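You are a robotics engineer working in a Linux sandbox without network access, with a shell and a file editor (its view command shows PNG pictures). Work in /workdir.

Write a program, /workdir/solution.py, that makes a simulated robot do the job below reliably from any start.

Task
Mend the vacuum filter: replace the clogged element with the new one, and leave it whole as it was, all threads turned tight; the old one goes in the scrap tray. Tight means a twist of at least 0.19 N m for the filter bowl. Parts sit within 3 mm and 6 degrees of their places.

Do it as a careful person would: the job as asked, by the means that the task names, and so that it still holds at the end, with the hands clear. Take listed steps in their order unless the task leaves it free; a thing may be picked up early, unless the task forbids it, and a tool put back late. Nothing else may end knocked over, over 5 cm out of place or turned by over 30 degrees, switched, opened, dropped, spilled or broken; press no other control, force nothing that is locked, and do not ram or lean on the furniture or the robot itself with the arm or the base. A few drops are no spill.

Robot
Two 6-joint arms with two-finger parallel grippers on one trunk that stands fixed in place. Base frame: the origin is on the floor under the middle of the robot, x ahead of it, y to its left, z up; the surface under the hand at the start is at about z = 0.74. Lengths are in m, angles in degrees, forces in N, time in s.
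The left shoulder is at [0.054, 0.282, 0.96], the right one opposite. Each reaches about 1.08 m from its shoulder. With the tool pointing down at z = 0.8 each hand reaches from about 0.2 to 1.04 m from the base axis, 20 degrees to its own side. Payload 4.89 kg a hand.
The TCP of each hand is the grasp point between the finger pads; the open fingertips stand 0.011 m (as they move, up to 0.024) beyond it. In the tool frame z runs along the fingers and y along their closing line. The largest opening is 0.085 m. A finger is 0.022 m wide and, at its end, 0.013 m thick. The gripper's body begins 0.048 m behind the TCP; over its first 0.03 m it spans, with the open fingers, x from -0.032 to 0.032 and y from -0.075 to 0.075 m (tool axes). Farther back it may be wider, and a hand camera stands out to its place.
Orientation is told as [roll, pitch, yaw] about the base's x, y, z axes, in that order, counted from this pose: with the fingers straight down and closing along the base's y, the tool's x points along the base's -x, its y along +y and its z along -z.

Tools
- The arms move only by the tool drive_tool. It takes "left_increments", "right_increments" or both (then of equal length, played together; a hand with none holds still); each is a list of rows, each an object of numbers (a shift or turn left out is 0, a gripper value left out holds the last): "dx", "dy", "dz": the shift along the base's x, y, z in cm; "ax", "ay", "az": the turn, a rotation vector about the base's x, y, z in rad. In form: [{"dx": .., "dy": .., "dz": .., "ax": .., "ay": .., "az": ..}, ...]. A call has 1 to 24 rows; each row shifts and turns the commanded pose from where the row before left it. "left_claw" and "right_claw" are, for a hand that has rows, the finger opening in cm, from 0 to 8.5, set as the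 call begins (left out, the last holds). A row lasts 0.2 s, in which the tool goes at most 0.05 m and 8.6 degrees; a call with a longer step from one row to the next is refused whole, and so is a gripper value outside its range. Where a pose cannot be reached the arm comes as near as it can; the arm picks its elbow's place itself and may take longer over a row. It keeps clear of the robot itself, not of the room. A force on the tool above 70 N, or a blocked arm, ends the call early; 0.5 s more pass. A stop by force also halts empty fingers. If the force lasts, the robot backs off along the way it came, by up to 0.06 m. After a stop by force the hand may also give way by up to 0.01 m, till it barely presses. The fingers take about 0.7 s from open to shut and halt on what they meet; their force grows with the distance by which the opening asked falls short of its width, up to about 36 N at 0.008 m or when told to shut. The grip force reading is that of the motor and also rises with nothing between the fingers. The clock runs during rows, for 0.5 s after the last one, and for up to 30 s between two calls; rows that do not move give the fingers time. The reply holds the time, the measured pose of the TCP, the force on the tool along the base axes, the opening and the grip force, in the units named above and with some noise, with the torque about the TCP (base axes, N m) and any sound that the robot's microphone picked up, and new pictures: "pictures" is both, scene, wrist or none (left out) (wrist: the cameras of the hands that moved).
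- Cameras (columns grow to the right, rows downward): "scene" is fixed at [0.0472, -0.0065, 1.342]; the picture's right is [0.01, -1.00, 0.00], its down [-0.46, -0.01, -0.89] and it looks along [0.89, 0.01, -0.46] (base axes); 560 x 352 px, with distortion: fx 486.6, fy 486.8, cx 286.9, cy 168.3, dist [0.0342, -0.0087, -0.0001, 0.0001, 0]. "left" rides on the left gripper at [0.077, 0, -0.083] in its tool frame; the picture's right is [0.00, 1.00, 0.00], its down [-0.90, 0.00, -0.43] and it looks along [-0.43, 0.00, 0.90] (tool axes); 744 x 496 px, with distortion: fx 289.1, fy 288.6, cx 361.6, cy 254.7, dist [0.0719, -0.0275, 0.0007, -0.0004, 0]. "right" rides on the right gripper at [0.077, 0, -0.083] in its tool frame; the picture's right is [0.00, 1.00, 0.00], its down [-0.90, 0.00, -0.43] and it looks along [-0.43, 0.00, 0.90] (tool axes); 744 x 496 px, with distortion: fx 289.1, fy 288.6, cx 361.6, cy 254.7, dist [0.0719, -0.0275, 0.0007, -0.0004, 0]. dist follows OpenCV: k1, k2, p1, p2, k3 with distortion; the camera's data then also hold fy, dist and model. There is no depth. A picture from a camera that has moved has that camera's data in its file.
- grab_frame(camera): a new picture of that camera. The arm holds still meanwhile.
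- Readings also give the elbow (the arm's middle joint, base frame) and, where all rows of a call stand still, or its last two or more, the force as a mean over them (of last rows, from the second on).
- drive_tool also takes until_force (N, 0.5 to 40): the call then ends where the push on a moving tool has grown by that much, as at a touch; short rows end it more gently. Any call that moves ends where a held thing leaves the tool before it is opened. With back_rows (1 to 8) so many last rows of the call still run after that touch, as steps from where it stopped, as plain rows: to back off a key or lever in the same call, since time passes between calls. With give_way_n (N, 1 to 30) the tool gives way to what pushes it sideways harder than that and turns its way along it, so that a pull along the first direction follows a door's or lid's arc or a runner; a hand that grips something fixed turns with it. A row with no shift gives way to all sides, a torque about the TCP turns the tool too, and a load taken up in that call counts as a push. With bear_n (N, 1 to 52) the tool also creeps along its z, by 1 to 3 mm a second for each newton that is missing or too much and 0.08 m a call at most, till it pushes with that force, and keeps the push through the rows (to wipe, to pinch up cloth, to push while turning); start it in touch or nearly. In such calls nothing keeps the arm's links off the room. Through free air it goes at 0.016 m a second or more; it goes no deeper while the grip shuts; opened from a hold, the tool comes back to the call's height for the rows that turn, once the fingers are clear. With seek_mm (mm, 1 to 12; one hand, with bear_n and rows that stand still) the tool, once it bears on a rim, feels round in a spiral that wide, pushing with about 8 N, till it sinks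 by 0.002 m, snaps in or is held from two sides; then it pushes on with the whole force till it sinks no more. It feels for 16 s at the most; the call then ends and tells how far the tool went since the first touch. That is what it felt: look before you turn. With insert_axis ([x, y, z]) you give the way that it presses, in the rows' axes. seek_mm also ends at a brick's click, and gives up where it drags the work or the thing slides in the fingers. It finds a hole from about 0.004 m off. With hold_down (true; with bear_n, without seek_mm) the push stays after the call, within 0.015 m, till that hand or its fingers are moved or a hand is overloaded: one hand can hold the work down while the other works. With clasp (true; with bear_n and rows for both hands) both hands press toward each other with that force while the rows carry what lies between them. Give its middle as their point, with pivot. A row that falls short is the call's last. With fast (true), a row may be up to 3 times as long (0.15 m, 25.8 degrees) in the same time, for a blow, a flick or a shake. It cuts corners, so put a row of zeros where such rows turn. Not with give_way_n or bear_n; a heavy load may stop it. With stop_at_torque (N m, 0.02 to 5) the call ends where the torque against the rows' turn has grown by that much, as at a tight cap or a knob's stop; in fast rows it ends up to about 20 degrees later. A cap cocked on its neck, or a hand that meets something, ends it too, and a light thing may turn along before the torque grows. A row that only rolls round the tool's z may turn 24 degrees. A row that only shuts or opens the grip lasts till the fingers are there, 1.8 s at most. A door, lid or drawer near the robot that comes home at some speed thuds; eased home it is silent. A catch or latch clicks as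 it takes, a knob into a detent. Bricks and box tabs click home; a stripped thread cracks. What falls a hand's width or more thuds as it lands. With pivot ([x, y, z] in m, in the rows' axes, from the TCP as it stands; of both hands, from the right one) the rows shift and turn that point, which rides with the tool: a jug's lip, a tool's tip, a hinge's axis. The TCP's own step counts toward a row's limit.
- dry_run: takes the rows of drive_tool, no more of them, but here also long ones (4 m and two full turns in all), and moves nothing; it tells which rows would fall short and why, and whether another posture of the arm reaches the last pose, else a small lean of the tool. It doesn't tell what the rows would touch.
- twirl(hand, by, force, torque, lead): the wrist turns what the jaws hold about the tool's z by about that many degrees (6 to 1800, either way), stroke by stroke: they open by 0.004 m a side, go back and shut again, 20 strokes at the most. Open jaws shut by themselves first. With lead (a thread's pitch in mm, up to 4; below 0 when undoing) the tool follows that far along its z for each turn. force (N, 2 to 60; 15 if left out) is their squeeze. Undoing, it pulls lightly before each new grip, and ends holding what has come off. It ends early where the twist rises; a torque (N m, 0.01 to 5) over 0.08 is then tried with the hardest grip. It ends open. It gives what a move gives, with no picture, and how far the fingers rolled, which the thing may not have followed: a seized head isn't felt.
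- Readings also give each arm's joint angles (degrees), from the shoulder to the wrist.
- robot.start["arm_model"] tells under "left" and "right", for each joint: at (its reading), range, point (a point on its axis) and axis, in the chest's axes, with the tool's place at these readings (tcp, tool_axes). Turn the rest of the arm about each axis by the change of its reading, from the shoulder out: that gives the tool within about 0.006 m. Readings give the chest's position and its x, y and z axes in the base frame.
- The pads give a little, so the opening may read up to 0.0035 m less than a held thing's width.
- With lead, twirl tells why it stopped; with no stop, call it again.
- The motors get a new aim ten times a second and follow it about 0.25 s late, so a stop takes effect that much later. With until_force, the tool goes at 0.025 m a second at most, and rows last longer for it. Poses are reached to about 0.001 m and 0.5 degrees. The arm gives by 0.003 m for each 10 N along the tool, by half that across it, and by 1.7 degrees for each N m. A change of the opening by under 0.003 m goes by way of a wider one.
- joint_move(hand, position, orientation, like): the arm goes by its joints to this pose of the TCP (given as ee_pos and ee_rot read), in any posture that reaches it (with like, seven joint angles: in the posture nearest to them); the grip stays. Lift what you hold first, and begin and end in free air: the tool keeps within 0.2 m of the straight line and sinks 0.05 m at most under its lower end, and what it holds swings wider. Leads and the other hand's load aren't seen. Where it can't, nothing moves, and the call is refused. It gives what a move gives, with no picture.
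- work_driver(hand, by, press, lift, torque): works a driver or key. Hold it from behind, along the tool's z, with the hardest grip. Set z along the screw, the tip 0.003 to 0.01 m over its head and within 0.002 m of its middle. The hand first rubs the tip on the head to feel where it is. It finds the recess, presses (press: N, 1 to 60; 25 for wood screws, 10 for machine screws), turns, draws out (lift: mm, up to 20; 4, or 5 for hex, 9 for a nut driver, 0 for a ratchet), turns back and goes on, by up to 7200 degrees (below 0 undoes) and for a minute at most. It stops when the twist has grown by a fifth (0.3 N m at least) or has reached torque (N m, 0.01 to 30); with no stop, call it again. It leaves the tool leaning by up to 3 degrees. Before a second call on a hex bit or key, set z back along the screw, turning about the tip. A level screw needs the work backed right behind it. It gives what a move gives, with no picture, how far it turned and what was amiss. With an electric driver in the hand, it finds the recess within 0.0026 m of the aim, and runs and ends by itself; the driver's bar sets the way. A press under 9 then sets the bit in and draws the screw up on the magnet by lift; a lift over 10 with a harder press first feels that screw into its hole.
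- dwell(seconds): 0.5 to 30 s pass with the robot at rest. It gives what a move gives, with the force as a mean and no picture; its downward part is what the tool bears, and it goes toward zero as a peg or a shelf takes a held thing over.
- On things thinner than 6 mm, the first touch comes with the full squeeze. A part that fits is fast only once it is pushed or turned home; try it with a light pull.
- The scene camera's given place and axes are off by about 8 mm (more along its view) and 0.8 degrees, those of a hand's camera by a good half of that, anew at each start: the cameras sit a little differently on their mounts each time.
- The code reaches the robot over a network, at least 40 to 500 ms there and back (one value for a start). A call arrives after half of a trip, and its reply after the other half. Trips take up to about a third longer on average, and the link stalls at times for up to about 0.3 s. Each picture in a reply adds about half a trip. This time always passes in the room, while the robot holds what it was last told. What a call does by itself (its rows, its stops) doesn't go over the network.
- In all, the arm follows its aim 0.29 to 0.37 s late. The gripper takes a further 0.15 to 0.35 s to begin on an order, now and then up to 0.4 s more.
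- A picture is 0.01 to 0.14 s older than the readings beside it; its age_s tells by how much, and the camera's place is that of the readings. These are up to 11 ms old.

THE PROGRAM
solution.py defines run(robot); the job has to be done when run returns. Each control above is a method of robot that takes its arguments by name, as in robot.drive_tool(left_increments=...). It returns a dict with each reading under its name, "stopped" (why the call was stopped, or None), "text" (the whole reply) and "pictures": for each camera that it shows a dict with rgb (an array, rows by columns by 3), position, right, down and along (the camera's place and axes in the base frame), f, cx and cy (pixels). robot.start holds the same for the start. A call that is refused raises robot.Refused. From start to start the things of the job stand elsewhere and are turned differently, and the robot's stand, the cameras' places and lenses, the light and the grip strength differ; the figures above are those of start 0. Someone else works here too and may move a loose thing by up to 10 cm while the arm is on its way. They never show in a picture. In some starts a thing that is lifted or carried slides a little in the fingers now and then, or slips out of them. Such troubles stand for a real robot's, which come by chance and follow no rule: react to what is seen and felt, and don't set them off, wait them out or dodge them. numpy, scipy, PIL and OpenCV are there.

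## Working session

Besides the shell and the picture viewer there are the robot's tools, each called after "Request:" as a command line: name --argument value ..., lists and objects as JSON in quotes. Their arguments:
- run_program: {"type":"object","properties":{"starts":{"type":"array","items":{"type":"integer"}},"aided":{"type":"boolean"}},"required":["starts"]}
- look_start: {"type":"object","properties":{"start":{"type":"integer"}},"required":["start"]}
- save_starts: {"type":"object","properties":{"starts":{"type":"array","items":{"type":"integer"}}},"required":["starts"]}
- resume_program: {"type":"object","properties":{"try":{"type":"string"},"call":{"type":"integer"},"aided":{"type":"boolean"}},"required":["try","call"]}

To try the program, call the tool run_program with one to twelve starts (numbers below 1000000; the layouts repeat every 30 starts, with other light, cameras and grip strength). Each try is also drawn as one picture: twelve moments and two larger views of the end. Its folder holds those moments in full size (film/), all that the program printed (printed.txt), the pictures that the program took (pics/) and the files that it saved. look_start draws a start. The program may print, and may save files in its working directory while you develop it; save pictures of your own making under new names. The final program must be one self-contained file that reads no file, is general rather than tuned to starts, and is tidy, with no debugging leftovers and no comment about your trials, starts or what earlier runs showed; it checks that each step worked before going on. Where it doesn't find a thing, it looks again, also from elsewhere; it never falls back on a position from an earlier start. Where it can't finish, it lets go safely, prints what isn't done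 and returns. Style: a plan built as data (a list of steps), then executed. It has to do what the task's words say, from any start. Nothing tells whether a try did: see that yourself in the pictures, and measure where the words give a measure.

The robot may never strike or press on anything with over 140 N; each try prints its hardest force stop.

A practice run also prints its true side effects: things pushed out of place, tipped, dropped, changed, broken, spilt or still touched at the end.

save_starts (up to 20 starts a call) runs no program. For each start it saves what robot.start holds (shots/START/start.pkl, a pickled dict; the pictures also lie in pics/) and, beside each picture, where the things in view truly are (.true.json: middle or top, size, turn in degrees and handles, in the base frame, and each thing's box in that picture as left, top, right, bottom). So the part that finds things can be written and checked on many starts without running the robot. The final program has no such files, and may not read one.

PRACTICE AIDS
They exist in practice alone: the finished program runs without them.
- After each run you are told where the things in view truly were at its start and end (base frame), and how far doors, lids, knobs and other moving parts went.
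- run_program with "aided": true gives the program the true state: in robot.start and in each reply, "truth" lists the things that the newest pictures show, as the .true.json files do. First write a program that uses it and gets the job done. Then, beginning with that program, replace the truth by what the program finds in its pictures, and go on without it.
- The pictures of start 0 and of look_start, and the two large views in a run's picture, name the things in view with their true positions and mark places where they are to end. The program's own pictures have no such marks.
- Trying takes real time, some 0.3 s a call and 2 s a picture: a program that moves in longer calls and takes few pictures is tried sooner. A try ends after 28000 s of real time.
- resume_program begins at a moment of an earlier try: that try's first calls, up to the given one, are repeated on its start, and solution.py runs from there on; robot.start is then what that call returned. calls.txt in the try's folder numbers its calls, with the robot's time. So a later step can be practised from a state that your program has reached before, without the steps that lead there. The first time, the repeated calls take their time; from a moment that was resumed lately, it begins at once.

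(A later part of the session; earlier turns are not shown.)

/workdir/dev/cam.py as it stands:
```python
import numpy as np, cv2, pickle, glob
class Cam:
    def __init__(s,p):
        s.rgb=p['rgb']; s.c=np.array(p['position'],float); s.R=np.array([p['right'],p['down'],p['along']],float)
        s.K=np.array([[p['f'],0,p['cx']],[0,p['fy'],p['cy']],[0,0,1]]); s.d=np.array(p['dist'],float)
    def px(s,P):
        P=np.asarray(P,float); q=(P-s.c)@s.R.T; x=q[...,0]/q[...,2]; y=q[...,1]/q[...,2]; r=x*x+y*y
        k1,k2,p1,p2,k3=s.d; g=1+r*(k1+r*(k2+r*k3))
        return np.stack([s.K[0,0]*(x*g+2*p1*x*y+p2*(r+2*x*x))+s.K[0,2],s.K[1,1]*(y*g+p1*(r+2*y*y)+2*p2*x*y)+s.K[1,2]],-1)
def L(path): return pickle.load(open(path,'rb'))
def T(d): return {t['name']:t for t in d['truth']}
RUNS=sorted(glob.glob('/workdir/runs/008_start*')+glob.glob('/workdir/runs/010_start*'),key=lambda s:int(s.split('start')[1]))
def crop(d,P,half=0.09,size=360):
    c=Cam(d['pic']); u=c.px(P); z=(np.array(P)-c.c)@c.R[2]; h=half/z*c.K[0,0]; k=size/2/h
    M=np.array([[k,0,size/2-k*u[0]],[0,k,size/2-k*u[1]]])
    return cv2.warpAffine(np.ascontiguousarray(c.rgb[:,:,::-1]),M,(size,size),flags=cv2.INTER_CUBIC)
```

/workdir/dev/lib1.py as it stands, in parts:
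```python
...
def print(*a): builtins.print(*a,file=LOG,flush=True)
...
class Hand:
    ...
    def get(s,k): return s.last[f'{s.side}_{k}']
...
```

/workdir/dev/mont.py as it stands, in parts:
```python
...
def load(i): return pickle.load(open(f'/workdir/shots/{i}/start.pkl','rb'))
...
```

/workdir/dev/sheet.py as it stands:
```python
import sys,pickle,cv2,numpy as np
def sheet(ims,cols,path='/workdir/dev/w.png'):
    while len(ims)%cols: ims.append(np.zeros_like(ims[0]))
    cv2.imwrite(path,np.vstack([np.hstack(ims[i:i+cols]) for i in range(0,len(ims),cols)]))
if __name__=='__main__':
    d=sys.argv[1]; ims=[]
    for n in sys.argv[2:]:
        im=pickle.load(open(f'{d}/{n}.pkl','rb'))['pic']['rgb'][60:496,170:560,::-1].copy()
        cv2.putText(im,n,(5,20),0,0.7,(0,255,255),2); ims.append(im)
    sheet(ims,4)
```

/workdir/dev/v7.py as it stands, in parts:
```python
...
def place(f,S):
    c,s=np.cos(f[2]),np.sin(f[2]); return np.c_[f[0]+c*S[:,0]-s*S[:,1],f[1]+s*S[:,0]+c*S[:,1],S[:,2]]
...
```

```bash
cd /workdir; cat > dev/p1_vision.py <<'E'
"""Replace the clogged element of a vacuum filter.

Lengths are in m, angles in degrees, forces in N, twists in N m; places are in the base frame.
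The job is the list PLAN at the end of the file.
"""
import math
from collections import namedtuple
from itertools import product

import cv2
import numpy as np
from scipy.optimize import least_squares
from scipy.spatial.transform import Rotation

UP = np.array([0.0, 0.0, 1.0])
BENCH = 0.74


class Trouble(Exception):
    """A step did not go as meant; it may be tried again."""


# ---------------------------------------------------------------- geometry

def unit(v):
    return v / np.maximum(np.linalg.norm(v, axis=-1, keepdims=True), 1e-9)


def dot(a, b):
    return np.einsum("...i,...i->...", a, b)


def wrap(angle):
    return (angle + 180.0) % 360.0 - 180.0


def bearing(v):
    return math.degrees(math.atan2(v[1], v[0]))


def apart(a, b):
    """Distance as seen from above."""
    return np.linalg.norm(np.asarray(a)[..., :2] - np.asarray(b)[..., :2], axis=-1)


def lattice(*axes):
    return np.stack(np.meshgrid(*axes, indexing="ij"), -1).reshape(-1, len(axes)).astype(float)


def to_world(site, points):
    """Points of a thing that stands on the bench at site = (x, y, yaw); site may be a stack."""
    site, points = np.asarray(site, float)[..., None, :], np.asarray(points, float)
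    cos, sin = np.cos(np.radians(site[..., 2])), np.sin(np.radians(site[..., 2]))
    x = site[..., 0] + cos * points[:, 0] - sin * points[:, 1]
    y = site[..., 1] + sin * points[:, 0] + cos * points[:, 1]
    return np.stack([x, y, np.broadcast_to(BENCH + points[:, 2], x.shape)], -1)


def to_site(site, points):
    """The (x, y) of points in the axes of a site."""
    cos, sin = math.cos(math.radians(site[2])), math.sin(math.radians(site[2]))
    return (np.asarray(points)[..., :2] - site[:2]) @ np.array([[cos, -sin], [sin, cos]])


def tool_axes(yaw, pitch=0.0, roll=0.0):
    return Rotation.from_euler("xyz", [roll, pitch, yaw], degrees=True).as_matrix() * [-1, 1, -1]


def climb(score, start, spread, rounds=8, count=120):
    """The best point near start, by shrinking random search; score takes a stack of points."""
    random, best = np.random.default_rng(0), np.array(start, float)
    for shrink in 0.65 ** np.arange(rounds):
        trials = best + random.normal(size=(count, len(best))) * spread * shrink
        trials[0] = best
        values = score(trials)
        best = trials[values.argmax()]
    return best, float(values.max())


# ---------------------------------------------------------------- the things

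HEAD_HALF, HEAD_TOP = 0.034, 0.042              # the filter's blue head, on which both parts seat
PLATE_HALF, PLATE_TOP = (0.05, 0.07), 0.005
NECK_RADIUS, NECK_TOP = 0.024, 0.057
SCREWS = lattice([-0.038, 0.038], [-0.058, 0.058], [0.0055])
SCREW_RADIUS = 0.0048
THREAD_PITCH, THREAD_LENGTH = 0.003, 0.009
TRAY_HALF, TRAY_FLOOR, TRAY_TOP = (0.055, 0.075), 0.004, 0.035
LEAFLET_HALF, LEAFLET_RIDGE, LEAFLET_TOP = (0.0965, 0.21), 0.0, 0.265


def rectangle(half, margin, height, count=5):
    """Points round a rectangle that is grown by margin."""
    steps = np.linspace(-1, 1, count)
    edge = np.vstack([lattice(steps, [-1, 1]), lattice([-1, 1], steps[1:-1])])
    return np.c_[edge * (np.array(half) + margin), np.full(len(edge), height)]


def leaflet_face(across, upward):
    y, share = lattice(across, upward).T
    return np.c_[share * (LEAFLET_HALF[0] + LEAFLET_RIDGE) - LEAFLET_HALF[0], y, share * LEAFLET_TOP]


# A thing that stands flat is known by its marks: (points, colour, whether they have that colour).
FILTER_MARKS = [(rectangle((HEAD_HALF,) * 2, -0.006, HEAD_TOP), "blue", True),
                (lattice([0], [-0.065, -0.055, -0.045, 0.045, 0.055, 0.065], [0.025]), "brass", True),
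                (rectangle(PLATE_HALF, -0.006, PLATE_TOP, 3), "bench", False),
                (rectangle(PLATE_HALF, 0.012, 0.0), "bench", True)]
TRAY_MARKS = [(rectangle(TRAY_HALF, -0.008, TRAY_TOP), "red", True),
              (rectangle(TRAY_HALF, -0.03, TRAY_TOP, 3), "red", True),
              (rectangle(TRAY_HALF, 0.01, TRAY_TOP / 2), "red", False)]
LEAFLET_MARKS = [(leaflet_face(np.linspace(-0.2, 0.2, 9), [0.03, 0.97]), "paper", True),
                 (leaflet_face([-0.202, 0.202], np.linspace(0.1, 0.9, 6)), "paper", True),
                 (leaflet_face(np.linspace(-0.17, 0.17, 5), [0.15, 0.4, 0.7]), "bench", False),
                 (leaflet_face(np.linspace(-0.2, 0.2, 9), [-0.04]), "paper", False),
                 (leaflet_face([-0.222, 0.222], np.linspace(0.1, 0.9, 6)), "paper", False)]

# A loose part is a cylinder, known by the outlines of its bands. A band runs from low to high
# along the axis, counted from the part's middle; a radius below 0 makes it a bore. Just inside
# its outline the named map is higher than just outside, by about step.
Band = namedtuple("Band", "low high radius map step ends sides")
Part = namedtuple("Part", "name radius height grip bands brown")
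ELEMENT_BANDS = [Band(-0.026, 0.026, 0.015, "stain", 0.3, ends=0.5, sides=2.0),
                 Band(-0.026, 0.026, 0.015, "dark", 0.3, ends=1.0, sides=0.0)]
BOWL_BANDS = [Band(-0.035, -0.019, 0.0285, "dark", 0.3, ends=1.0, sides=1.0),
              Band(-0.035, -0.019, -0.024, "dark", 0.3, ends=0.4, sides=0.0),
              Band(-0.019, 0.03, 0.027, "stain", 0.15, ends=0.3, sides=1.0)]
BOWL = Part("the bowl", 0.0285, 0.070, 0.043, BOWL_BANDS, None)
OLD = Part("the clogged element", 0.015, 0.052, 0.039, ELEMENT_BANDS, True)
NEW = Part("the new element", 0.015, 0.052, 0.039, ELEMENT_BANDS, False)


def axis_of(pose):
    """A part's pose is (x, y, z of its middle, bearing of its top end, tilt from upright)."""
    turn, tilt = np.radians(pose[..., 3]), np.radians(pose[..., 4])
    return np.stack([np.cos(turn) * np.sin(tilt), np.sin(turn) * np.sin(tilt), np.cos(tilt)], -1)


def standing(part, place, level):
    return np.array([place[0], place[1], BENCH + level + part.height / 2, 0.0, 0.0])


def fingertip(gap):
    """How far the fingers stand beyond the TCP at an opening."""
    return 0.011 + 0.0135 * math.sqrt(max(0.0, 1 - (gap / 0.085) ** 2))


def gripper_boxes(gap):
    """The pads, the links and the body as (x, y, z) ranges in the tool frame."""
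    tip, inner = fingertip(gap), gap / 2
    boxes = [((-0.032, 0.032), (-0.075, 0.075), (-0.078, -0.048))]
    for side in (-1, 1):
        boxes.append(((-0.011, 0.011), (side * inner, side * (inner + 0.015)), (tip - 0.036, tip)))
        boxes.append(((-0.019, 0.019), (side * inner, side * (inner + 0.032)), (-0.048, tip - 0.036)))
    return boxes


# ---------------------------------------------------------------- seeing

def ramp(value, low, high):
    return np.clip((value - low) / (high - low), 0.0, 1.0)


class View:
    """One picture of a hand camera, as maps of what each pixel looks like (NaN where hidden).

    Colours are counted from the bench's own, which takes out the camera's cast and brightness.
    """
    GREY = (0.14, 0.11)
    MAPS = {
        "light": lambda light, r, b: light,
        "stain": lambda light, r, b: np.maximum(ramp(np.hypot(r, b), 0, 0.17), ramp(light, -0.8, -1.2)),
        "bench": lambda light, r, b: ramp(np.hypot(r, b), 0.12, 0.07) * ramp(light, -1.3, -1.0),
        "dark": lambda light, r, b: -light - 3 * np.minimum(np.hypot(r - View.GREY[0], b - View.GREY[1]), 0.2),
        "blue": lambda light, r, b: ramp(b - r, 0.3, 0.6),
        "red": lambda light, r, b: ramp(r + np.minimum(b, 0), 0.4, 0.6),
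        "brass": lambda light, r, b: ramp(-b, 0.1, 0.25) * ramp(r, 0.1, 0.2),
        "brown": lambda light, r, b: ramp(r - b, 0.25, 0.55),
        "paper": lambda light, r, b: ramp(r + b, 0.1, 0.17) * ramp(light, -0.1, 0.2) * ramp(abs(r - b), 0.4, 0.25),
    }

    def __init__(self, picture, hand):
        self.hand = hand
        self.place = np.array(picture["position"], float)
        self.axes = np.array([picture[name] for name in ("right", "down", "along")], float)
        self.lens = np.array([[picture["f"], 0, picture["cx"]], [0, picture["fy"], picture["cy"]], [0, 0, 1]])
        rgb = picture["rgb"].astype(np.float32)
        straighten = cv2.initUndistortRectifyMap(self.lens, np.array(picture["dist"], float), None,
                                                 self.lens, rgb.shape[1::-1], cv2.CV_32FC1)
        rgb = cv2.remap(rgb, *straighten, cv2.INTER_LINEAR, borderValue=(np.nan,) * 3)
        sharp, soft = (np.log(cv2.GaussianBlur(rgb, (5, 5), blur) + 6) for blur in (0.6, 1.0))
        colour = np.dstack([sharp.mean(2), soft[..., 0] - soft[..., 1], soft[..., 2] - soft[..., 1]])
        for box in gripper_boxes(hand.gap):
            corners = hand.position + lattice(*box) @ hand.axes.T
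            hull = cv2.convexHull(np.clip(self.pixels(corners), -5000, 5000).astype(np.int32))
            cv2.fillConvexPoly(colour, hull, (np.nan,) * 3)
            cv2.polylines(colour, [hull], True, (np.nan,) * 3, 13)
        self.colour = colour - self.bench_colour(colour[np.isfinite(colour[..., 0])][::7])
        self.maps = {}

    def bench_colour(self, samples):
        """The commonest of the greener tints, steadied over this camera's pictures."""
        greenness = -samples[:, 1:].sum(1)
        green = samples[greenness > np.percentile(greenness, 70)]
        counts, *edges = np.histogram2d(*green[:, 1:].T, bins=100, range=[[-0.6, 0.4]] * 2)
        peak = np.unravel_index(cv2.GaussianBlur(counts, (0, 0), 1.5).argmax(), counts.shape)
        self.hand.tints.append([edge[i] + 0.005 for edge, i in zip(edges, peak)])
        tint = np.median(self.hand.tints, 0)
        nearest = np.argsort(np.linalg.norm(samples[:, 1:] - tint, axis=1))[:len(samples) // 10]
        return np.float32([np.median(samples[nearest, 0]), *tint])

    @property
    def eye(self):
        return self.place + self.hand.mount[:3] @ self.axes

    def pixels(self, points):
        axes = Rotation.from_rotvec(self.hand.mount[3:]).as_matrix() @ self.axes
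        seen = (points - self.eye) @ (self.lens @ axes).T
        return seen[..., :2] / np.maximum(seen[..., 2:], 1e-4)

    def read(self, name, points):
        """The named map at points of the room, which come as rows by columns by 3."""
        if name not in self.maps:
            self.maps[name] = self.MAPS[name](*np.moveaxis(self.colour, -1, 0)).astype(np.float32)
        at = np.clip(self.pixels(points), -10, 5000).astype(np.float32)
        return cv2.remap(self.maps[name], at, None, cv2.INTER_LINEAR, borderValue=np.nan)


def in_batches(score, trials, size=2000):
    return np.concatenate([score(trials[i:i + size]) for i in range(0, len(trials), size)])


def find_site(marks, views, trials):
    """The site at which a flat thing's marks fit the views best, and how well (1 at the most)."""
    def score(sites):
        agreed, seen = 0.0, sum(len(points) for points, _, _ in marks) / 2
        for (points, colour, wanted), view in product(marks, views):
            values = (2 * view.read(colour, to_world(sites, points)) - 1) * (1 if wanted else -1)
            agreed, seen = agreed + np.nansum(values, 1), seen + np.isfinite(values).sum(1)
        return agreed / seen

    leaders = trials[np.argsort(-in_batches(score, trials))[:5]]
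    return max((climb(score, site, [0.012, 0.012, 10]) for site in leaders), key=lambda found: found[1])


def sight_screws(view, site, slack):
    """The filter plate's screws within slack of where they should be, as {number: pixel}."""
    cell, rim = 0.00025, 30
    span = np.arange(-rim - round(slack / cell), rim + round(slack / cell) + 1) * cell
    around = lattice(span, span, [0]).reshape(len(span), len(span), 3)
    disc = np.hypot(*np.mgrid[-rim:rim + 1, -rim:rim + 1]) * cell > SCREW_RADIUS
    disc = cv2.GaussianBlur(disc.astype(np.float32), (0, 0), 2)
    found = {}
    for number, screw in enumerate(to_world(site, SCREWS)):
        patch = view.read("light", screw + around)
        if np.isfinite(patch).all():
            _, match, _, (column, row) = cv2.minMaxLoc(cv2.matchTemplate(patch, disc, cv2.TM_CCOEFF_NORMED))
            if match > 0.8:
                found[number] = view.pixels(screw + around[row + rim, column + rim])
    return found


def fit_mount(hand, views, site):
    """Correct the hand camera's mount from views of the screws; gives the filter's exact site."""
    def misfit(values):
        hand.mount, jitter = values[:6], values[9:].reshape(-1, 3)
        screws = to_world(values[6:9], SCREWS)
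        gaps = [(view.pixels(screws[number] + shift) - pixel) / 0.25
                for view, found, shift in zip(views, sightings, jitter) for number, pixel in found.items()]
        return np.concatenate([*gaps, values[:3] / 0.005, values[3:6] / 0.008, jitter.ravel() / 0.0007])

    values = np.r_[hand.mount, site, np.zeros(3 * len(views))]
    for slack in (0.012, 0.003):
        sightings = [sight_screws(view, values[6:9], slack) for view in views]
        values = least_squares(misfit, values, loss="soft_l1", x_scale="jac").x
        misfit(values)
    if sum(len(found) >= 2 for found in sightings) < 3:
        raise Trouble("the screws of the filter's plate were not made out")
    return values[6:9]


def outline(band, poses, eye, count):
    """Points on a band's outline as seen from eye, the way outward at each, and their weights."""
    middle, axis, radius = poses[:, None, :3], axis_of(poses)[:, None], abs(band.radius)
    level = dot(eye - middle, axis)
    toward = eye - middle - level[..., None] * axis
    distance, toward = np.linalg.norm(toward, axis=-1), unit(toward)
    across, outward = np.cross(axis, toward), np.sign(band.radius)
    angles = (np.arange(count)[None, :, None] + 0.5) * 2 * np.pi / count
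    radial, tangent = np.cos(angles) * toward + np.sin(angles) * across, np.cos(angles) * across - np.sin(angles) * toward
    wall_seen = outward * (distance * np.cos(angles[..., 0]) - radius) > 0
    points, normals, weights = [], [], []
    for height, end in ((band.low, -1), (band.high, 1)):
        rim = middle + height * axis + radius * radial
        normal = unit(np.cross(tangent, rim - eye))
        weight = band.ends * (wall_seen ^ (end * (level - height) > 0))
        if outward < 0:
            other = band.low + band.high - height
            through = eye + (rim - eye) * ((other - level) / (height - level + 1e-9))[..., None]
            weight = weight * (np.linalg.norm(through - middle - other * axis, axis=-1) < radius)
        points.append(rim)
        normals.append(normal * np.sign(dot(normal, outward * radial + end * axis))[..., None])
        weights.append(weight)
    if band.sides:
        heights = np.linspace(band.low, band.high, count // 4 + 2)[1:-1, None]
        graze = np.minimum(radius / np.maximum(distance, 1e-6), 1)[..., None]
        length = (band.high - band.low) / 0.05 * distance * (distance > radius) / np.hypot(distance, level)
        for side in (-1, 1):
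            normal = graze * toward + side * np.sqrt(1 - graze ** 2) * across
            points.append(middle + heights * axis + radius * normal)
            normals.append(np.broadcast_to(normal, points[-1].shape))
            weights.append(np.broadcast_to(band.sides * length, points[-1].shape[:2]))
    return np.hstack(points), np.hstack(normals), np.hstack(weights)


def likeness(part, poses, views, reach, count=24):
    """How well a part's outlines fit the views at each pose (1 at the most), read reach to both sides."""
    agreed = total = 0.0
    for band, view in product(part.bands, views):
        points, normals, weights = outline(band, poses, view.eye, count)
        step = view.read(band.map, points - reach * normals) - view.read(band.map, points + reach * normals)
        agreed = agreed + np.nansum(weights * np.tanh(step / band.step), 1)
        total = total + weights.sum(1)
    return agreed / total
E
cat > dev/off.py <<'E'
import sys,time; sys.path.insert(0,'/workdir/dev')
from cam import L,T,RUNS,glob,pickle
from sheet import sheet
exec(open('/workdir/dev/p1_vision.py').read())
class FH:
    def __init__(s): s.mount=np.zeros(6); s.tints=[]
def mkview(d,h,gap=0.085):
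    h.position=d['pos']; h.axes=d['R']; h.gap=d.get('gap',gap); v=View(d['pic'],h); v.d=d
    v.bgr=cv2.undistort(np.ascontiguousarray(d['pic']['rgb'][:,:,::-1]),v.lens,np.array(d['pic']['dist'])); return v
def tsite(t): return np.array([*t['centre'][:2],t['yaw']+90])
def dots(im,v,P,col=(0,255,255),r=1):
    for u in v.pixels(np.asarray(P).reshape(-1,3)):
        if abs(u).max()<3000: cv2.circle(im,(int(u[0]*16),int(u[1]*16)),r*16,col,-1,cv2.LINE_AA,4)
E
cat > dev/t1.py <<'E'
from off import *
ims=[]
for r in RUNS:
    H={'left':FH(),'right':FH()}
    V=[mkview(L(g),H['left' if 'left' in g else 'right']) for g in sorted(glob.glob(r+'/*survey*pkl'))]
    TT={}
    for g in sorted(glob.glob(r+'/0*pkl')): TT.update(T(L(g)))
    t0=time.time(); xs,ys=np.arange(0.25,1.15,0.02),np.arange(-0.6,0.6,0.02)
    f,qf=find_site(FILTER_MARKS,V,lattice(xs,ys,np.arange(-90,90,30)))
    t,qt=find_site(TRAY_MARKS,V,lattice(xs,ys,np.arange(-90,90,30)))
    l,ql=find_site(LEAFLET_MARKS,V,lattice(xs[::2],ys[::2],f[2]+np.arange(-45,46,15)))
    t1=time.time()-t0
    e=lambda s,n: np.round((s-tsite(TT[n]))*[1000,1000,1],1) if n in TT else None
    C=[mkview(L(g),H['right']) for g in sorted(glob.glob(r+'/*cal*pkl'))]
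    t0=time.time(); f2=fit_mount(H['right'],V[2:]+C,f)
    print(r.split('start')[1].rjust(2),'F',e(f,'clogged element'),round(qf,2),'T',e(t,'scrap tray'),round(qt,2),'L',e(l,'filter leaflet'),round(ql,2),f'{t1:.1f}s','cal',e(f2,'clogged element'),np.round(H['right'].mount[:3]*1000,1),np.round(np.degrees(H['right'].mount[3:]),2),f'{time.time()-t0:.1f}s')
    if r in (RUNS[0],RUNS[3],RUNS[7]):
      for v in (V[2],V[3]):
        im=v.bgr.copy(); im[np.isnan(v.colour[...,0])]//=2; im[np.isnan(v.colour[...,0]),2]+=60
        for s,M in ((f2,FILTER_MARKS),(t,TRAY_MARKS),(tsite(TT['filter leaflet']),LEAFLET_MARKS)):
            for P,c,w in M: dots(im,v,to_world(s,P),(0,255,255) if w else (255,0,255),2)
        ims.append(im)
sheet(ims,2)
E
cd dev; python t1.py
```

```text
Traceback (most recent call last):
  File "/workdir/dev/t1.py", line 15, in <module>
    t0=time.time(); f2=fit_mount(H['right'],V[2:]+C,f)
                       ~~~~~~~~~^^^^^^^^^^^^^^^^^^^^^^
  File "<string>", line 278, in fit_mount
off.Trouble: the screws of the filter's plate were not made out
```

View /workdir/dev/w.png

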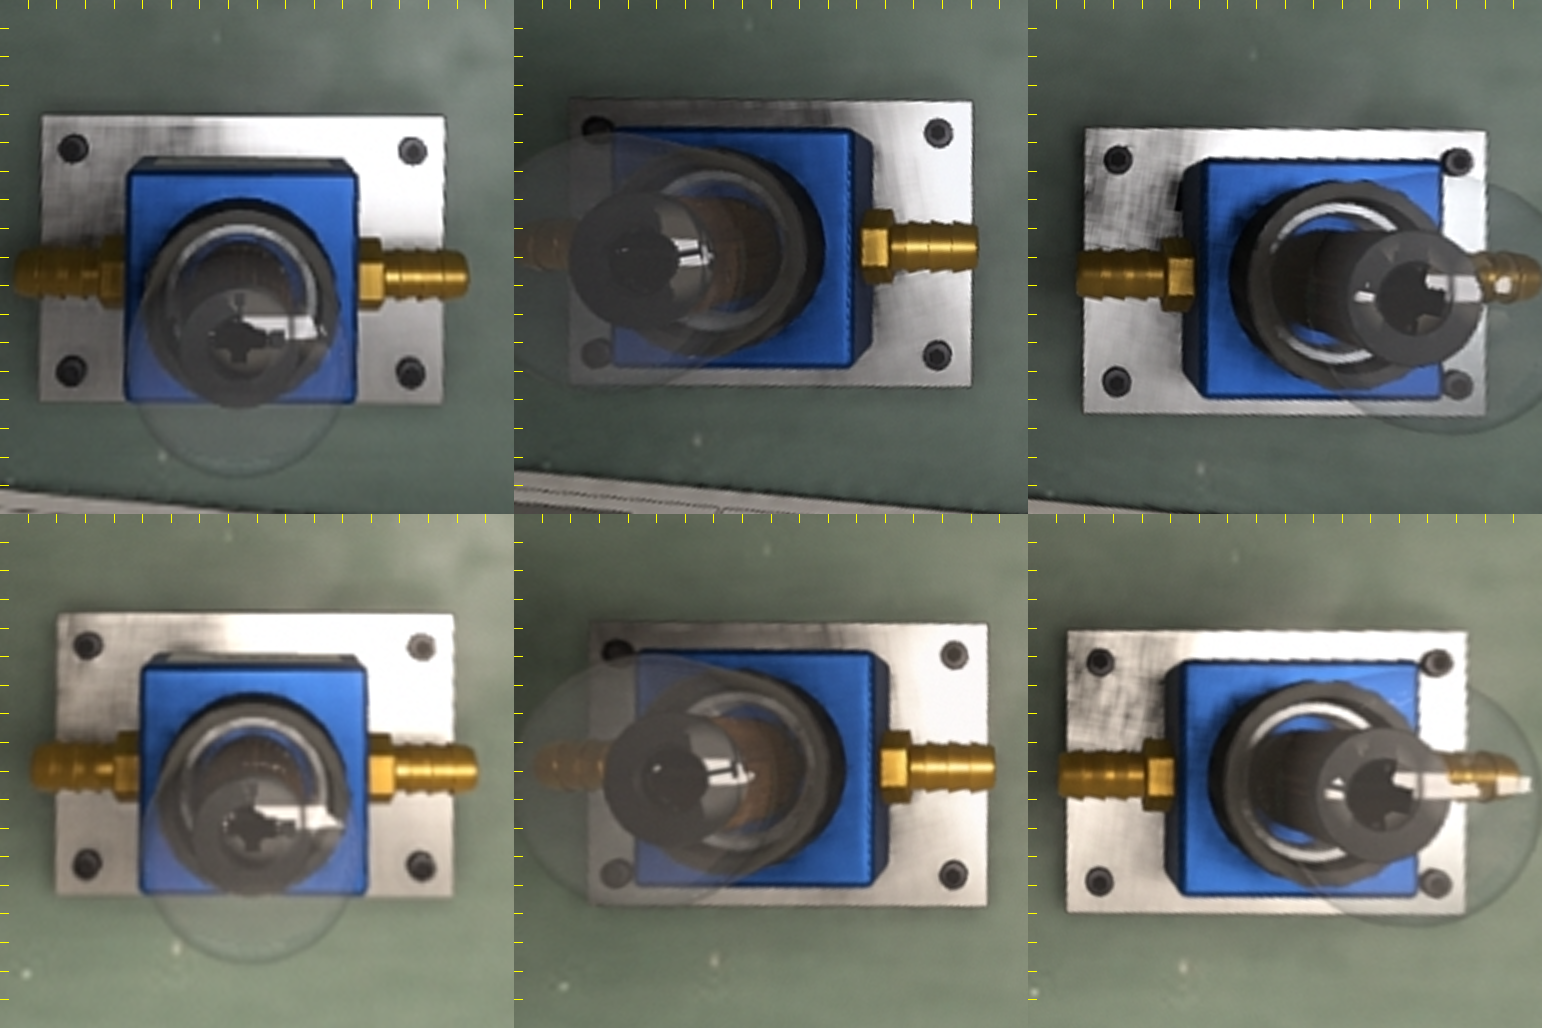

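```bash
cd /workdir/dev; python - <<'E'
import re
s=open('t1.py').read()
s=s.replace("t0=time.time(); f2=fit_mount(H['right'],V[2:]+C,f)","t0=time.time()\n    try: f2=fit_mount(H['right'],V[2:]+C,f)\n    except Trouble: f2=f; print('FAIL',[len(sight_screws(v,f,0.012)) for v in V[2:]+C])")
open('t1.py','w').write(s)
E
python t1.py
```

```text
FAIL [0, 0, 0, 0, 0, 0]
 0 F [304.  414.9  10. ] 0.26 T [11.4 -1.4 -0.3] 0.61 L [-3.2 -6.7  1.7] 0.61 1.9s cal [304.  414.9  10. ] [0. 0. 0.] [0. 0. 0.] 0.1s
 1 F [ 3.  -1.5 -1.6] 0.47 T [3.8 6.1 2.8] 0.71 L [ 6.4 -2.9 -0.5] 0.54 1.6s cal [ 0.2 -0.5 -0. ] [ 2.4 -0.3  1.5] [-0.04 -0.5   0.27] 0.5s
FAIL [0, 0, 0, 0, 0, 0]
 3 F [343. 440. 105.] 0.22 T [ 0.  -5.3 -0.1] 0.69 L [  11.1 -158.7   88.4] 0.43 2.2s cal [343. 440. 105.] [0. 0. 0.] [0. 0. 0.] 0.1s
 4 F [-0.8 -3.2 -1.3] 0.51 T [-1.4 -7.4 -0.8] 0.77 L [476.2 293.3   5. ] 0.42 2.2s cal [0.1 0.4 0.1] [ 2.8 -0.8  4.8] [-0.12 -0.62  0.32] 0.9s
 5 F [-5.7  0.  -0.4] 0.54 T [-3.8 -1.5 -3.2] 0.74 L [-3.6  2.4 -0.5] 0.59 2.3s cal [-0.4 -0.6 -0.3] [0.9 2.5 3.5] [-0.1  -0.08  0.13] 0.5s
 6 F [-2.3 -2.5  1.1] 0.51 T [-1.  -8.2 -4. ] 0.77 L [28.   2.5 10.6] 0.52 1.4s cal [ 0.4  0.2 -0. ] [-0.8 -2.2  2. ] [0.69 0.34 0.14] 0.4s
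FAIL [0, 0, 0, 0, 0, 0]
 7 F [474.1   9.  -51.1] 0.37 T [ 5.3  0.3 -0.5] 0.73 L [ 3.9 -9.4 -1.5] 0.6 1.7s cal [474.1   9.  -51.1] [0. 0. 0.] [0. 0. 0.] 0.2s
 8 F [-5.4  2.5  3.1] 0.66 T [1.1 1.4 0.1] 0.8 L [-5.2 -3.6 -0.3] 0.73 1.9s cal [-0.2 -0.4 -0.1] [2.2 5.6 5.3] [-0.12  0.12  0.35] 0.6s
10 F [-0.3  3.5  0.8] 0.58 T [ 5.   0.6 -0.5] 0.77 L [ 4.4 -7.6  1.2] 0.63 1.8s cal [-0.2 -0.2 -0. ] [ 0.9 -0.8  2.2] [0.12 0.15 0.16] 0.5s
11 F [-0.8 -1.5 -1. ] 0.57 T [ 1.2 -3.8 -0.5] 0.76 L [-0.5  2.6  0.3] 0.64 1.9s cal [-0.6 -0.1 -0.1] [-1.3  0.5 -4.8] [ 0.45 -0.26  0.17] 0.7s
12 F [ 1.8 -0.2  2.1] 0.55 T [-1.  -1.1 -2.6] 0.74 L [37.4 -6.6 -4.7] 0.49 1.7s cal [-0.5 -0.4 -0.2] [-0.1 -2.7  1.7] [-0.12  0.28 -0.16] 0.6s
FAIL [0, 0, 0, 0, 0, 0]
13 F [ 529.9 -513.2   55.4] 0.29 T [ 0.2 -3.4  0.7] 0.76 L [35.8  1.9 -5.3] 0.4 1.8s cal [ 529.9 -513.2   55.4] [0. 0. 0.] [0. 0. 0.] 0.1s
14 F [ 6.  -0.  -0.2] 0.53 T [ 3.7 -4.1 -0.1] 0.77 L [4.6 0.8 0.1] 0.66 1.5s cal [0.1 0.4 0.1] [ 1.3 -4.9 -2.1] [ 0.15 -0.19  0.25] 0.6s
15 F [0.8 1.  2.8] 0.59 T [ 3.1 -2.5  1.7] 0.77 L [2.2 7.  0.5] 0.7 1.6s cal [ 0.3  0.2 -0.1] [-1.5 -2.6 -1.1] [ 0.02 -0.21 -0.33] 0.5s
```

View /workdir/dev/w.png

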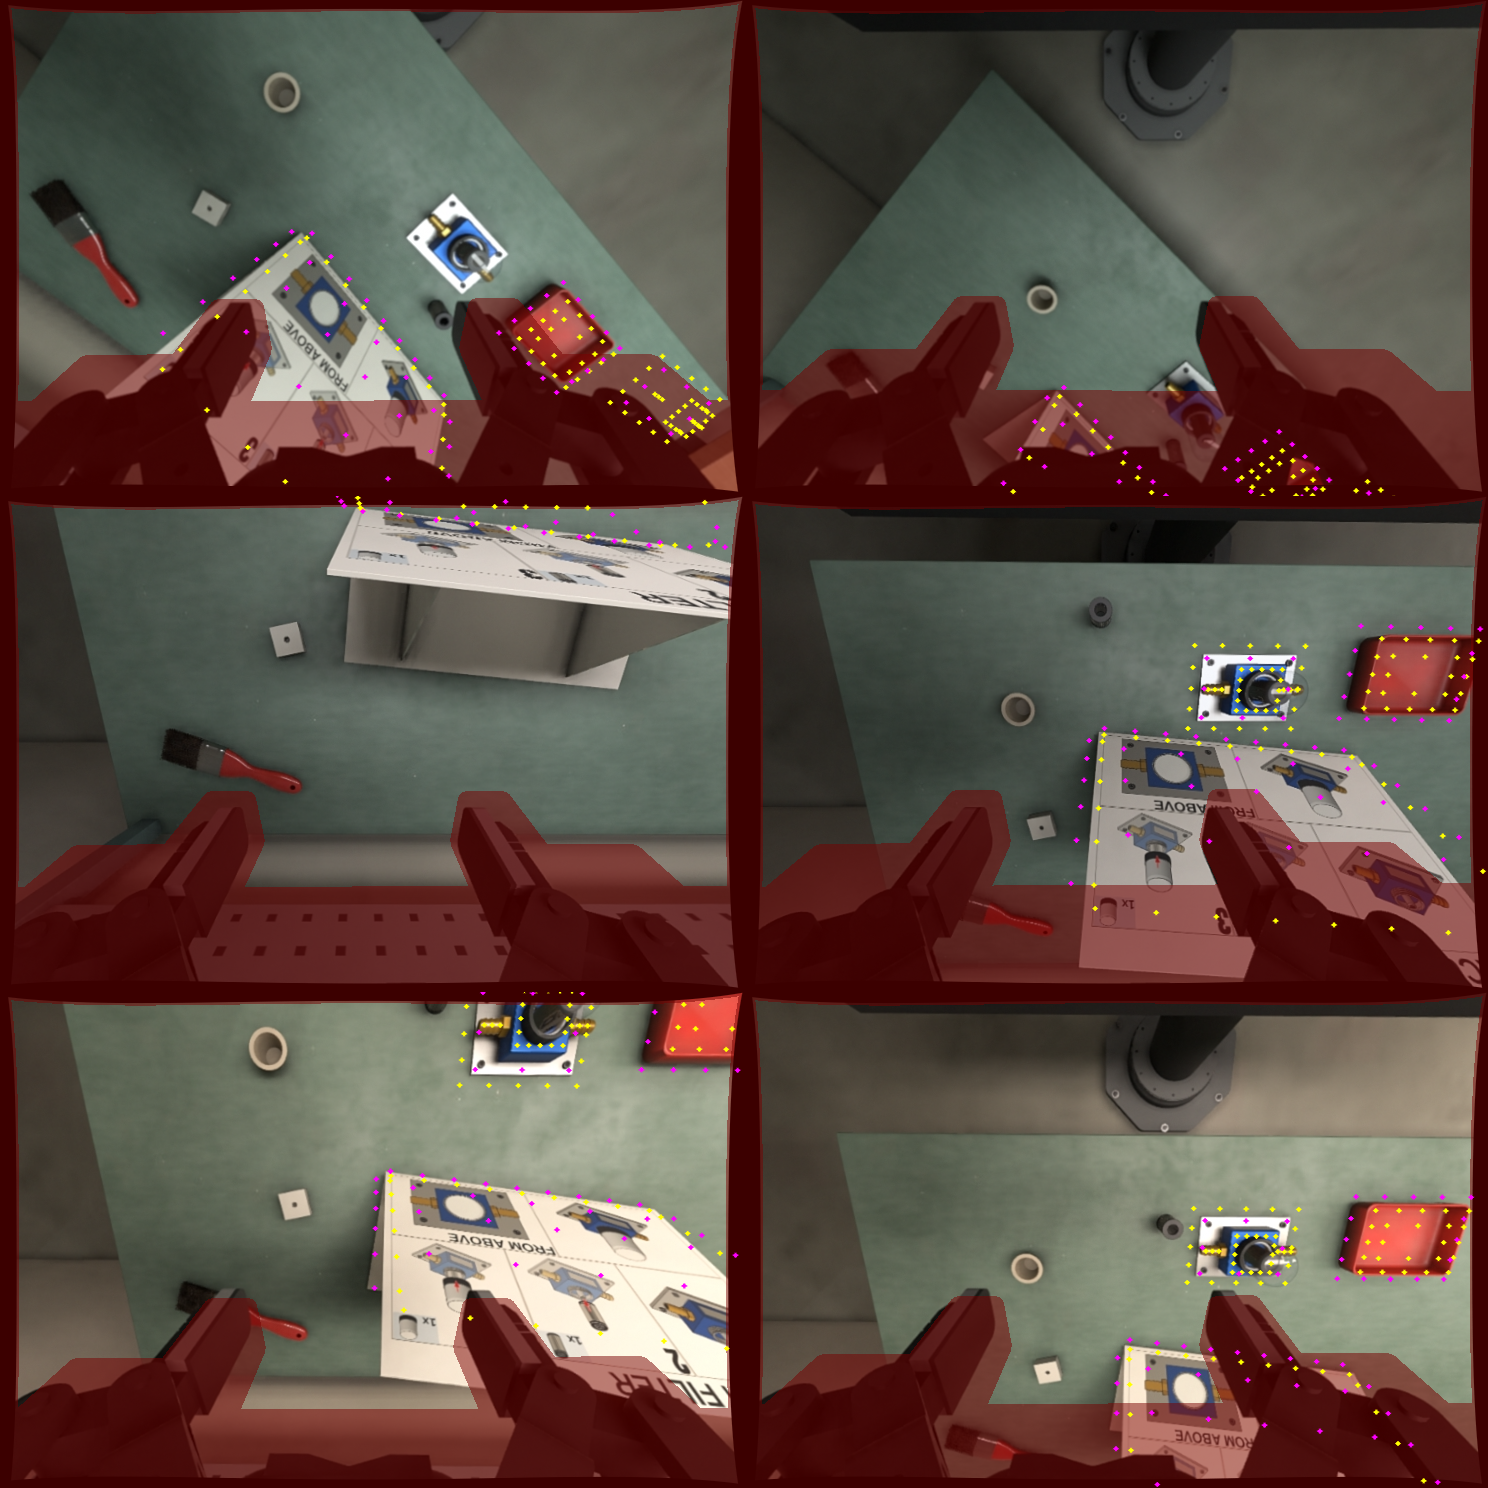

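```bash
cd /workdir/dev; python - <<'E'
s=open('p1_vision.py').read()
a=s.index("def find_site"); b=s.index("def sight_screws")
s=s[:a]+'''def find_site(marks, views, trials):
    """The site at which a flat thing's marks fit the views best, and how well (0 to 1)."""
    def score(sites):
        shares = []
        for points, colour, wanted in marks:
            values = np.hstack([view.read(colour, to_world(sites, points)) for view in views])
            agreed = np.nansum(values if wanted else 1 - values, 1)
            shares.append(agreed / np.maximum(np.isfinite(values).sum(1), len(points)))
        return np.prod(shares, 0)

    leaders = trials[np.argsort(-in_batches(score, trials))[:6]]
    return max((climb(score, site, [0.012, 0.012, 10]) for site in leaders), key=lambda found: found[1])


'''+s[b:]
s=s.replace('''(leaflet_face(np.linspace(-0.2, 0.2, 9), [-0.04]), "paper", False),''','''(leaflet_face(np.linspace(-0.2, 0.2, 9), [0]) - [0.01, 0, 0], "paper", False),''')
s=s.replace("[0.03, 0.97]","[0.03]")
open('p1_vision.py','w').write(s)
E
cat > t2.py <<'E'
from off import *
import off
M=pickle.load(open('mounts.pkl','rb')); D=[]
for r in RUNS[:10]:
    h=FH(); h.mount=M[r][:6]; TT={}
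    for g in sorted(glob.glob(r+'/0*pkl')): TT.update(T(L(g)))
    V=[mkview(L(g),h) for g in sorted(glob.glob(r+'/0[45]*pkl'))]
    D.append((V,tsite(TT['filter leaflet'])))
for ridge in np.arange(0,0.09,0.01):
    off.LEAFLET_RIDGE=ridge; out=[]
    for V,s in D:
        i=np.hstack([v.read('paper',to_world(s[None],leaflet_face([-0.207,0.207],np.linspace(.2,.9,12)))) for v in V])
        o=np.hstack([v.read('paper',to_world(s[None],leaflet_face([-0.213,0.213],np.linspace(.2,.9,12)))) for v in V])
        out.append(np.nanmean(i-o))
    print(round(ridge,2),np.round(np.nanmean(out),2))
E
python t2.py 2>/dev/null
```

```text
0.0 0.32
0.01 0.37
0.02 0.44
0.03 0.56
0.04 0.71
0.05 0.68
0.06 0.4
0.07 0.32
0.08 0.27
```

```bash
cd /workdir/dev; python - <<'E'
s=open('p1_vision.py').read()
s=s.replace("(0.0965, 0.21), 0.0, 0.265","(0.0965, 0.21), 0.043, 0.265")
a=s.index("def outline")
s=s[:a]+'''def outline(band, distance, level, count):
    """A band's outline for eyes at some distance from its axis and level along it (both columns).

    Gives, for points on it: the angle from the eye's side, the height, the way outward (radial
    and axial share) and the weight.
    """
    radius, outward = abs(band.radius), np.sign(band.radius)
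    angle = (np.arange(count) + 0.5) * 2 * np.pi / count
    facing = distance * np.cos(angle) - radius
    pieces = []
    for height, other, end in ((band.low, band.high, -1), (band.high, band.low, 1)):
        rise = level - height
        weight = band.ends * ((outward * facing > 0) ^ (end * rise > 0))
        if outward < 0:
            stretch = (level - other) / (rise + 1e-9)
            weight = weight * (np.hypot(distance - stretch * (distance - radius * np.cos(angle)),
                                        stretch * radius * np.sin(angle)) < radius)
        scale = np.sign(end * facing - outward * rise) / (np.hypot(rise, facing) + 1e-9)
        pieces.append((angle, height, -rise * scale, facing * scale, weight))
    if band.sides:
        heights = np.linspace(band.low, band.high, count // 4 + 2)[1:-1]
        graze = np.arccos(radius / np.maximum(distance, radius))
        length = (band.high - band.low) / 0.05 * distance * (distance > radius) / np.hypot(distance, level)
        pieces += [(side * graze, heights, 1.0, 0.0, band.sides * length) for side in (-1, 1)]
    return [np.hstack(column) for column in zip(*(np.broadcast_arrays(*piece) for piece in pieces))]


def sight_frame(poses, eye):
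    """For each pose its axes (toward the eye, across, along the part) and the eye's place in them."""
    axis = axis_of(poses)
    level = dot(eye - poses[:, :3], axis)[:, None]
    toward = eye - poses[:, :3] - level * axis
    axes = np.stack([unit(toward), np.cross(axis, unit(toward)), axis], 1)
    return axes, np.linalg.norm(toward, axis=1, keepdims=True), level


def on_part(poses, axes, angle, radius, height):
    local = np.broadcast_arrays(radius * np.cos(angle), radius * np.sin(angle), height)
    return poses[:, None, :3] + np.stack(local, -1) @ axes


def likeness(part, poses, views, reach, count):
    """How well a part's outlines fit the views at each pose (1 at the most), read reach to either side."""
    agreed = total = 0.0
    for view in views:
        axes, distance, level = sight_frame(poses, view.eye)
        for band in part.bands:
            angle, height, radial, axial, weight = outline(band, distance, level, count)
            inside, outside = (view.read(band.map, on_part(poses, axes, angle, abs(band.radius) + off * radial,
                                                           height + off * axial)) for off in (-reach, reach))
            agreed = agreed + np.nansum(weight * np.tanh((inside - outside) / band.step), 1)
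            total = total + weight.sum(1)
    return agreed / total
'''
open('p1_vision.py','w').write(s)
E
python t1.py | cut -c1-130
cat > t3.py <<'E'
from off import *
import off
def prep(r):
    h=FH(); TT={}
    for g in sorted(glob.glob(r+'/0*pkl')): TT.update(T(L(g)))
    V=[mkview(L(g),h) for g in sorted(glob.glob(r+'/0[3-8]*pkl'))]
    f=fit_mount(h,V,tsite(TT['clogged element'])); return h,V,f
def draw(v,part,pose,half=0.06,size=256):
    u=v.pixels(pose[:3]); z=np.linalg.norm(pose[:3]-v.eye); k=size/2/(half/z*289)
    M=np.array([[k,0,size/2-k*u[0]],[0,k,size/2-k*u[1]]]); im=cv2.warpAffine(v.bgr,M,(size,size),flags=cv2.INTER_CUBIC)
    im=np.clip(im*1.5,0,255).astype(np.uint8)
    axes,d,l=sight_frame(pose[None],v.eye)
    for b,col in zip(part.bands,((0,255,255),(0,0,255),(255,255,0),(255,0,255))):
        a,h,ra,ax,w=outline(b,d,l,24); P=on_part(pose[None],axes,a,abs(b.radius),h)[w>0]
        for q in v.pixels(P)*k+M[:,2]: cv2.circle(im,(int(q[0]*16),int(q[1]*16)),12,col,-1,cv2.LINE_AA,4)
    return im
if __name__=='__main__':
  ims=[]; E={}
  for r in RUNS:
    h,V,f=prep(r); line=r.split('start')[1].rjust(2)
    for tag,n,part in (('new_right','new element',NEW),('old_right','clogged element',OLD),('new_in_right','new element',NEW),('bowl_down','filter bowl',BOWL),('bowl_right','filter bowl',BOWL),('04_survey','new element',NEW)):
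        g=sorted(glob.glob(r+f'/*_{tag}*'))
        if not g: continue
        d=L(g[-1]); t=T(d).get(n)
        if not t or t['tilt']>2: continue
        v=mkview(d,h,0.055 if 'new' in tag else 0.075 if 'down' in tag else 0.085); c=np.array([*t['centre'],0,0])
        if tag in('old_right','new_in_right'): c[:2]=f[:2]
        s=np.arange(-0.13,0.13,0.004); tr=c+np.c_[lattice(s,s),np.zeros((len(s)**2,3))]
        t0=time.time(); q=in_batches(lambda p:likeness(part,p,[v],0.003,12),tr); dt=time.time()-t0
        near=apart(tr,c)<0.012
        p,sc=climb(lambda p:likeness(part,p,[v],0.0012,32),tr[near][q[near].argmax()],[0.002,0.002,0,0,0])
        p2,sc2=climb(lambda p:likeness(part,p,[v],0.0012,32),tr[~near][q[~near].argmax()],[0.002,0.002,0,0,0])
        e=(p-c)[:3]@d['R']*1000; E.setdefault(tag,[]).append([*e[:2],q[near].max(),q[~near].max(),sc,sc2])
        if r in (RUNS[3],RUNS[5],RUNS[7],RUNS[10]): ims.append(draw(v,part,p))
  for k,v in E.items():
    v=np.array(v); print(k.ljust(13),len(v),'bias',np.round(v[:,:2].mean(0),2),'sd',np.round(v[:,:2].std(0),2),'coarse true min/med',np.round([v[:,2].min(),np.median(v[:,2])],2),'false max',round(v[:,3].max(),2),'fine',np.round([v[:,4].min(),np.median(v[:,4])],2),'false',round(v[:,5].max(),2))
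  print(dt); sheet(ims,6)
E
python t3.py
```

```text
 0 F [ 2.9 -1.7 -1.3] 0.46 T [11.5 -1.6 -0.2] 0.83 L [-298.7  420.9   49.1] 0.11 2.3s cal [ 1.1 -0.9 -0.2] [ 4.8  2.1 -4.4] [-0.28
 1 F [ 2.9 -1.7 -1.9] 0.3 T [3.8 6.1 2.8] 0.89 L [ 2.9 -1.1 -1. ] 0.82 2.3s cal [ 0.2 -0.5 -0.1] [ 2.2 -0.   1.5] [-0.09 -0.53  0.
 3 F [-2.2 -3.8 -1.7] 0.57 T [ 0.  -5.2 -0.2] 0.95 L [-5.1 -1.3  0.6] 0.32 2.9s cal [ 0.3 -0.5  0. ] [ -1.2   2.1 -12.4] [-0.19  0
 4 F [-0.9 -1.8 -1.3] 0.41 T [-1.4 -7.4 -0.8] 0.96 L [-0.2 -3.2 -0.9] 0.74 2.5s cal [0.1 0.4 0.1] [ 2.8 -1.   4.8] [-0.08 -0.63  0
 5 F [-5.4 -0.4 -0.4] 0.45 T [-3.8 -1.5 -3.2] 0.91 L [-0.8  1.5 -1.3] 0.75 2.4s cal [-0.4 -0.5 -0.3] [0.7 2.5 3.5] [-0.11 -0.1   0
 6 F [-2.2 -2.5  0.7] 0.37 T [-4.9 -8.2  0.4] 0.93 L [-2.7 -1.4  0.5] 0.91 2.5s cal [ 0.3  0.3 -0.1] [-0.8 -2.3  1.9] [0.7  0.33 0
 7 F [ 3.1 -7.2  1.5] 0.43 T [ 5.3  0.3 -0.5] 0.87 L [ 5.3 -6.3  0.2] 0.85 2.6s cal [-0.1  0.2 -0.1] [ 2.3 -0.4 -1.1] [-0.23 -0.35
 8 F [-5.4  2.5  3.1] 0.62 T [0.2 1.4 0.4] 0.93 L [-4.9 -4.3 -0.1] 0.97 2.6s cal [-0.2 -0.4 -0.1] [2.4 5.9 5.2] [-0.17  0.15  0.34
10 F [-0.4  3.7  1.2] 0.47 T [3.4 2.4 0.1] 0.93 L [4.7 3.2 1.1] 0.77 2.9s cal [-0.2 -0.2 -0.1] [ 0.9 -1.2  2. ] [0.19 0.15 0.17] 0
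11 F [-1.5 -2.   0.3] 0.48 T [ 1.2 -3.9 -0.4] 0.86 L [0.6 1.8 0.2] 0.75 4.1s cal [-0.6 -0.1 -0.1] [-1.4  0.8 -4.7] [ 0.4  -0.27  0
12 F [1.8 0.1 2.3] 0.44 T [-1.  -1.1 -2.6] 0.91 L [-1.  -2.5 -0.2] 0.97 3.6s cal [-0.5 -0.3 -0.1] [-0.  -2.9  1.6] [-0.08  0.29 -0
13 F [-0.5 -1.1 -1.1] 0.43 T [ 1.6 -2.2 -1.7] 1.0 L [-2.1 -2.7  0.6] 0.83 2.9s cal [-0.2 -0.5 -0.1] [-0.4 -1.3  2.9] [ 0.1   0.16 
14 F [ 2.1  0.4 -0.6] 0.43 T [ 3.6 -4.2 -0.1] 0.97 L [ 4.8  1.  -0.4] 0.94 3.2s cal [0.1 0.4 0.1] [ 1.5 -4.6 -2.1] [ 0.1  -0.15  0
15 F [2.8 1.2 1.4] 0.48 T [ 1.2 -2.2  0.2] 0.93 L [ 5.3  7.2 -0.2] 0.92 3.4s cal [ 0.4  0.2 -0. ] [-1.8 -2.5 -0.9] [ 0.01 -0.28 -0
new_right     14 bias [0.82 0.34] sd [0.72 0.88] coarse true min/med [0.83 0.91] false max 0.64 fine [0.78 0.87] false 0.43
new_in_right  13 bias [2.2  0.18] sd [0.74 0.92] coarse true min/med [0.52 0.56] false max 0.61 fine [0.57 0.58] false 0.42
bowl_down     13 bias [ 2.08 -0.61] sd [1.46 0.75] coarse true min/med [0.23 0.81] false max 0.47 fine [0.19 0.61] false 0.61
bowl_right    13 bias [ 1.74 -0.72] sd [1.18 0.76] coarse true min/med [0.61 0.84] false max 0.44 fine [0.46 0.62] false 0.6
old_right     12 bias [1.69 0.15] sd [0.65 0.72] coarse true min/med [0.43 0.63] false max 0.65 fine [0.41 0.6 ] false 0.47
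0.2185225486755371
```

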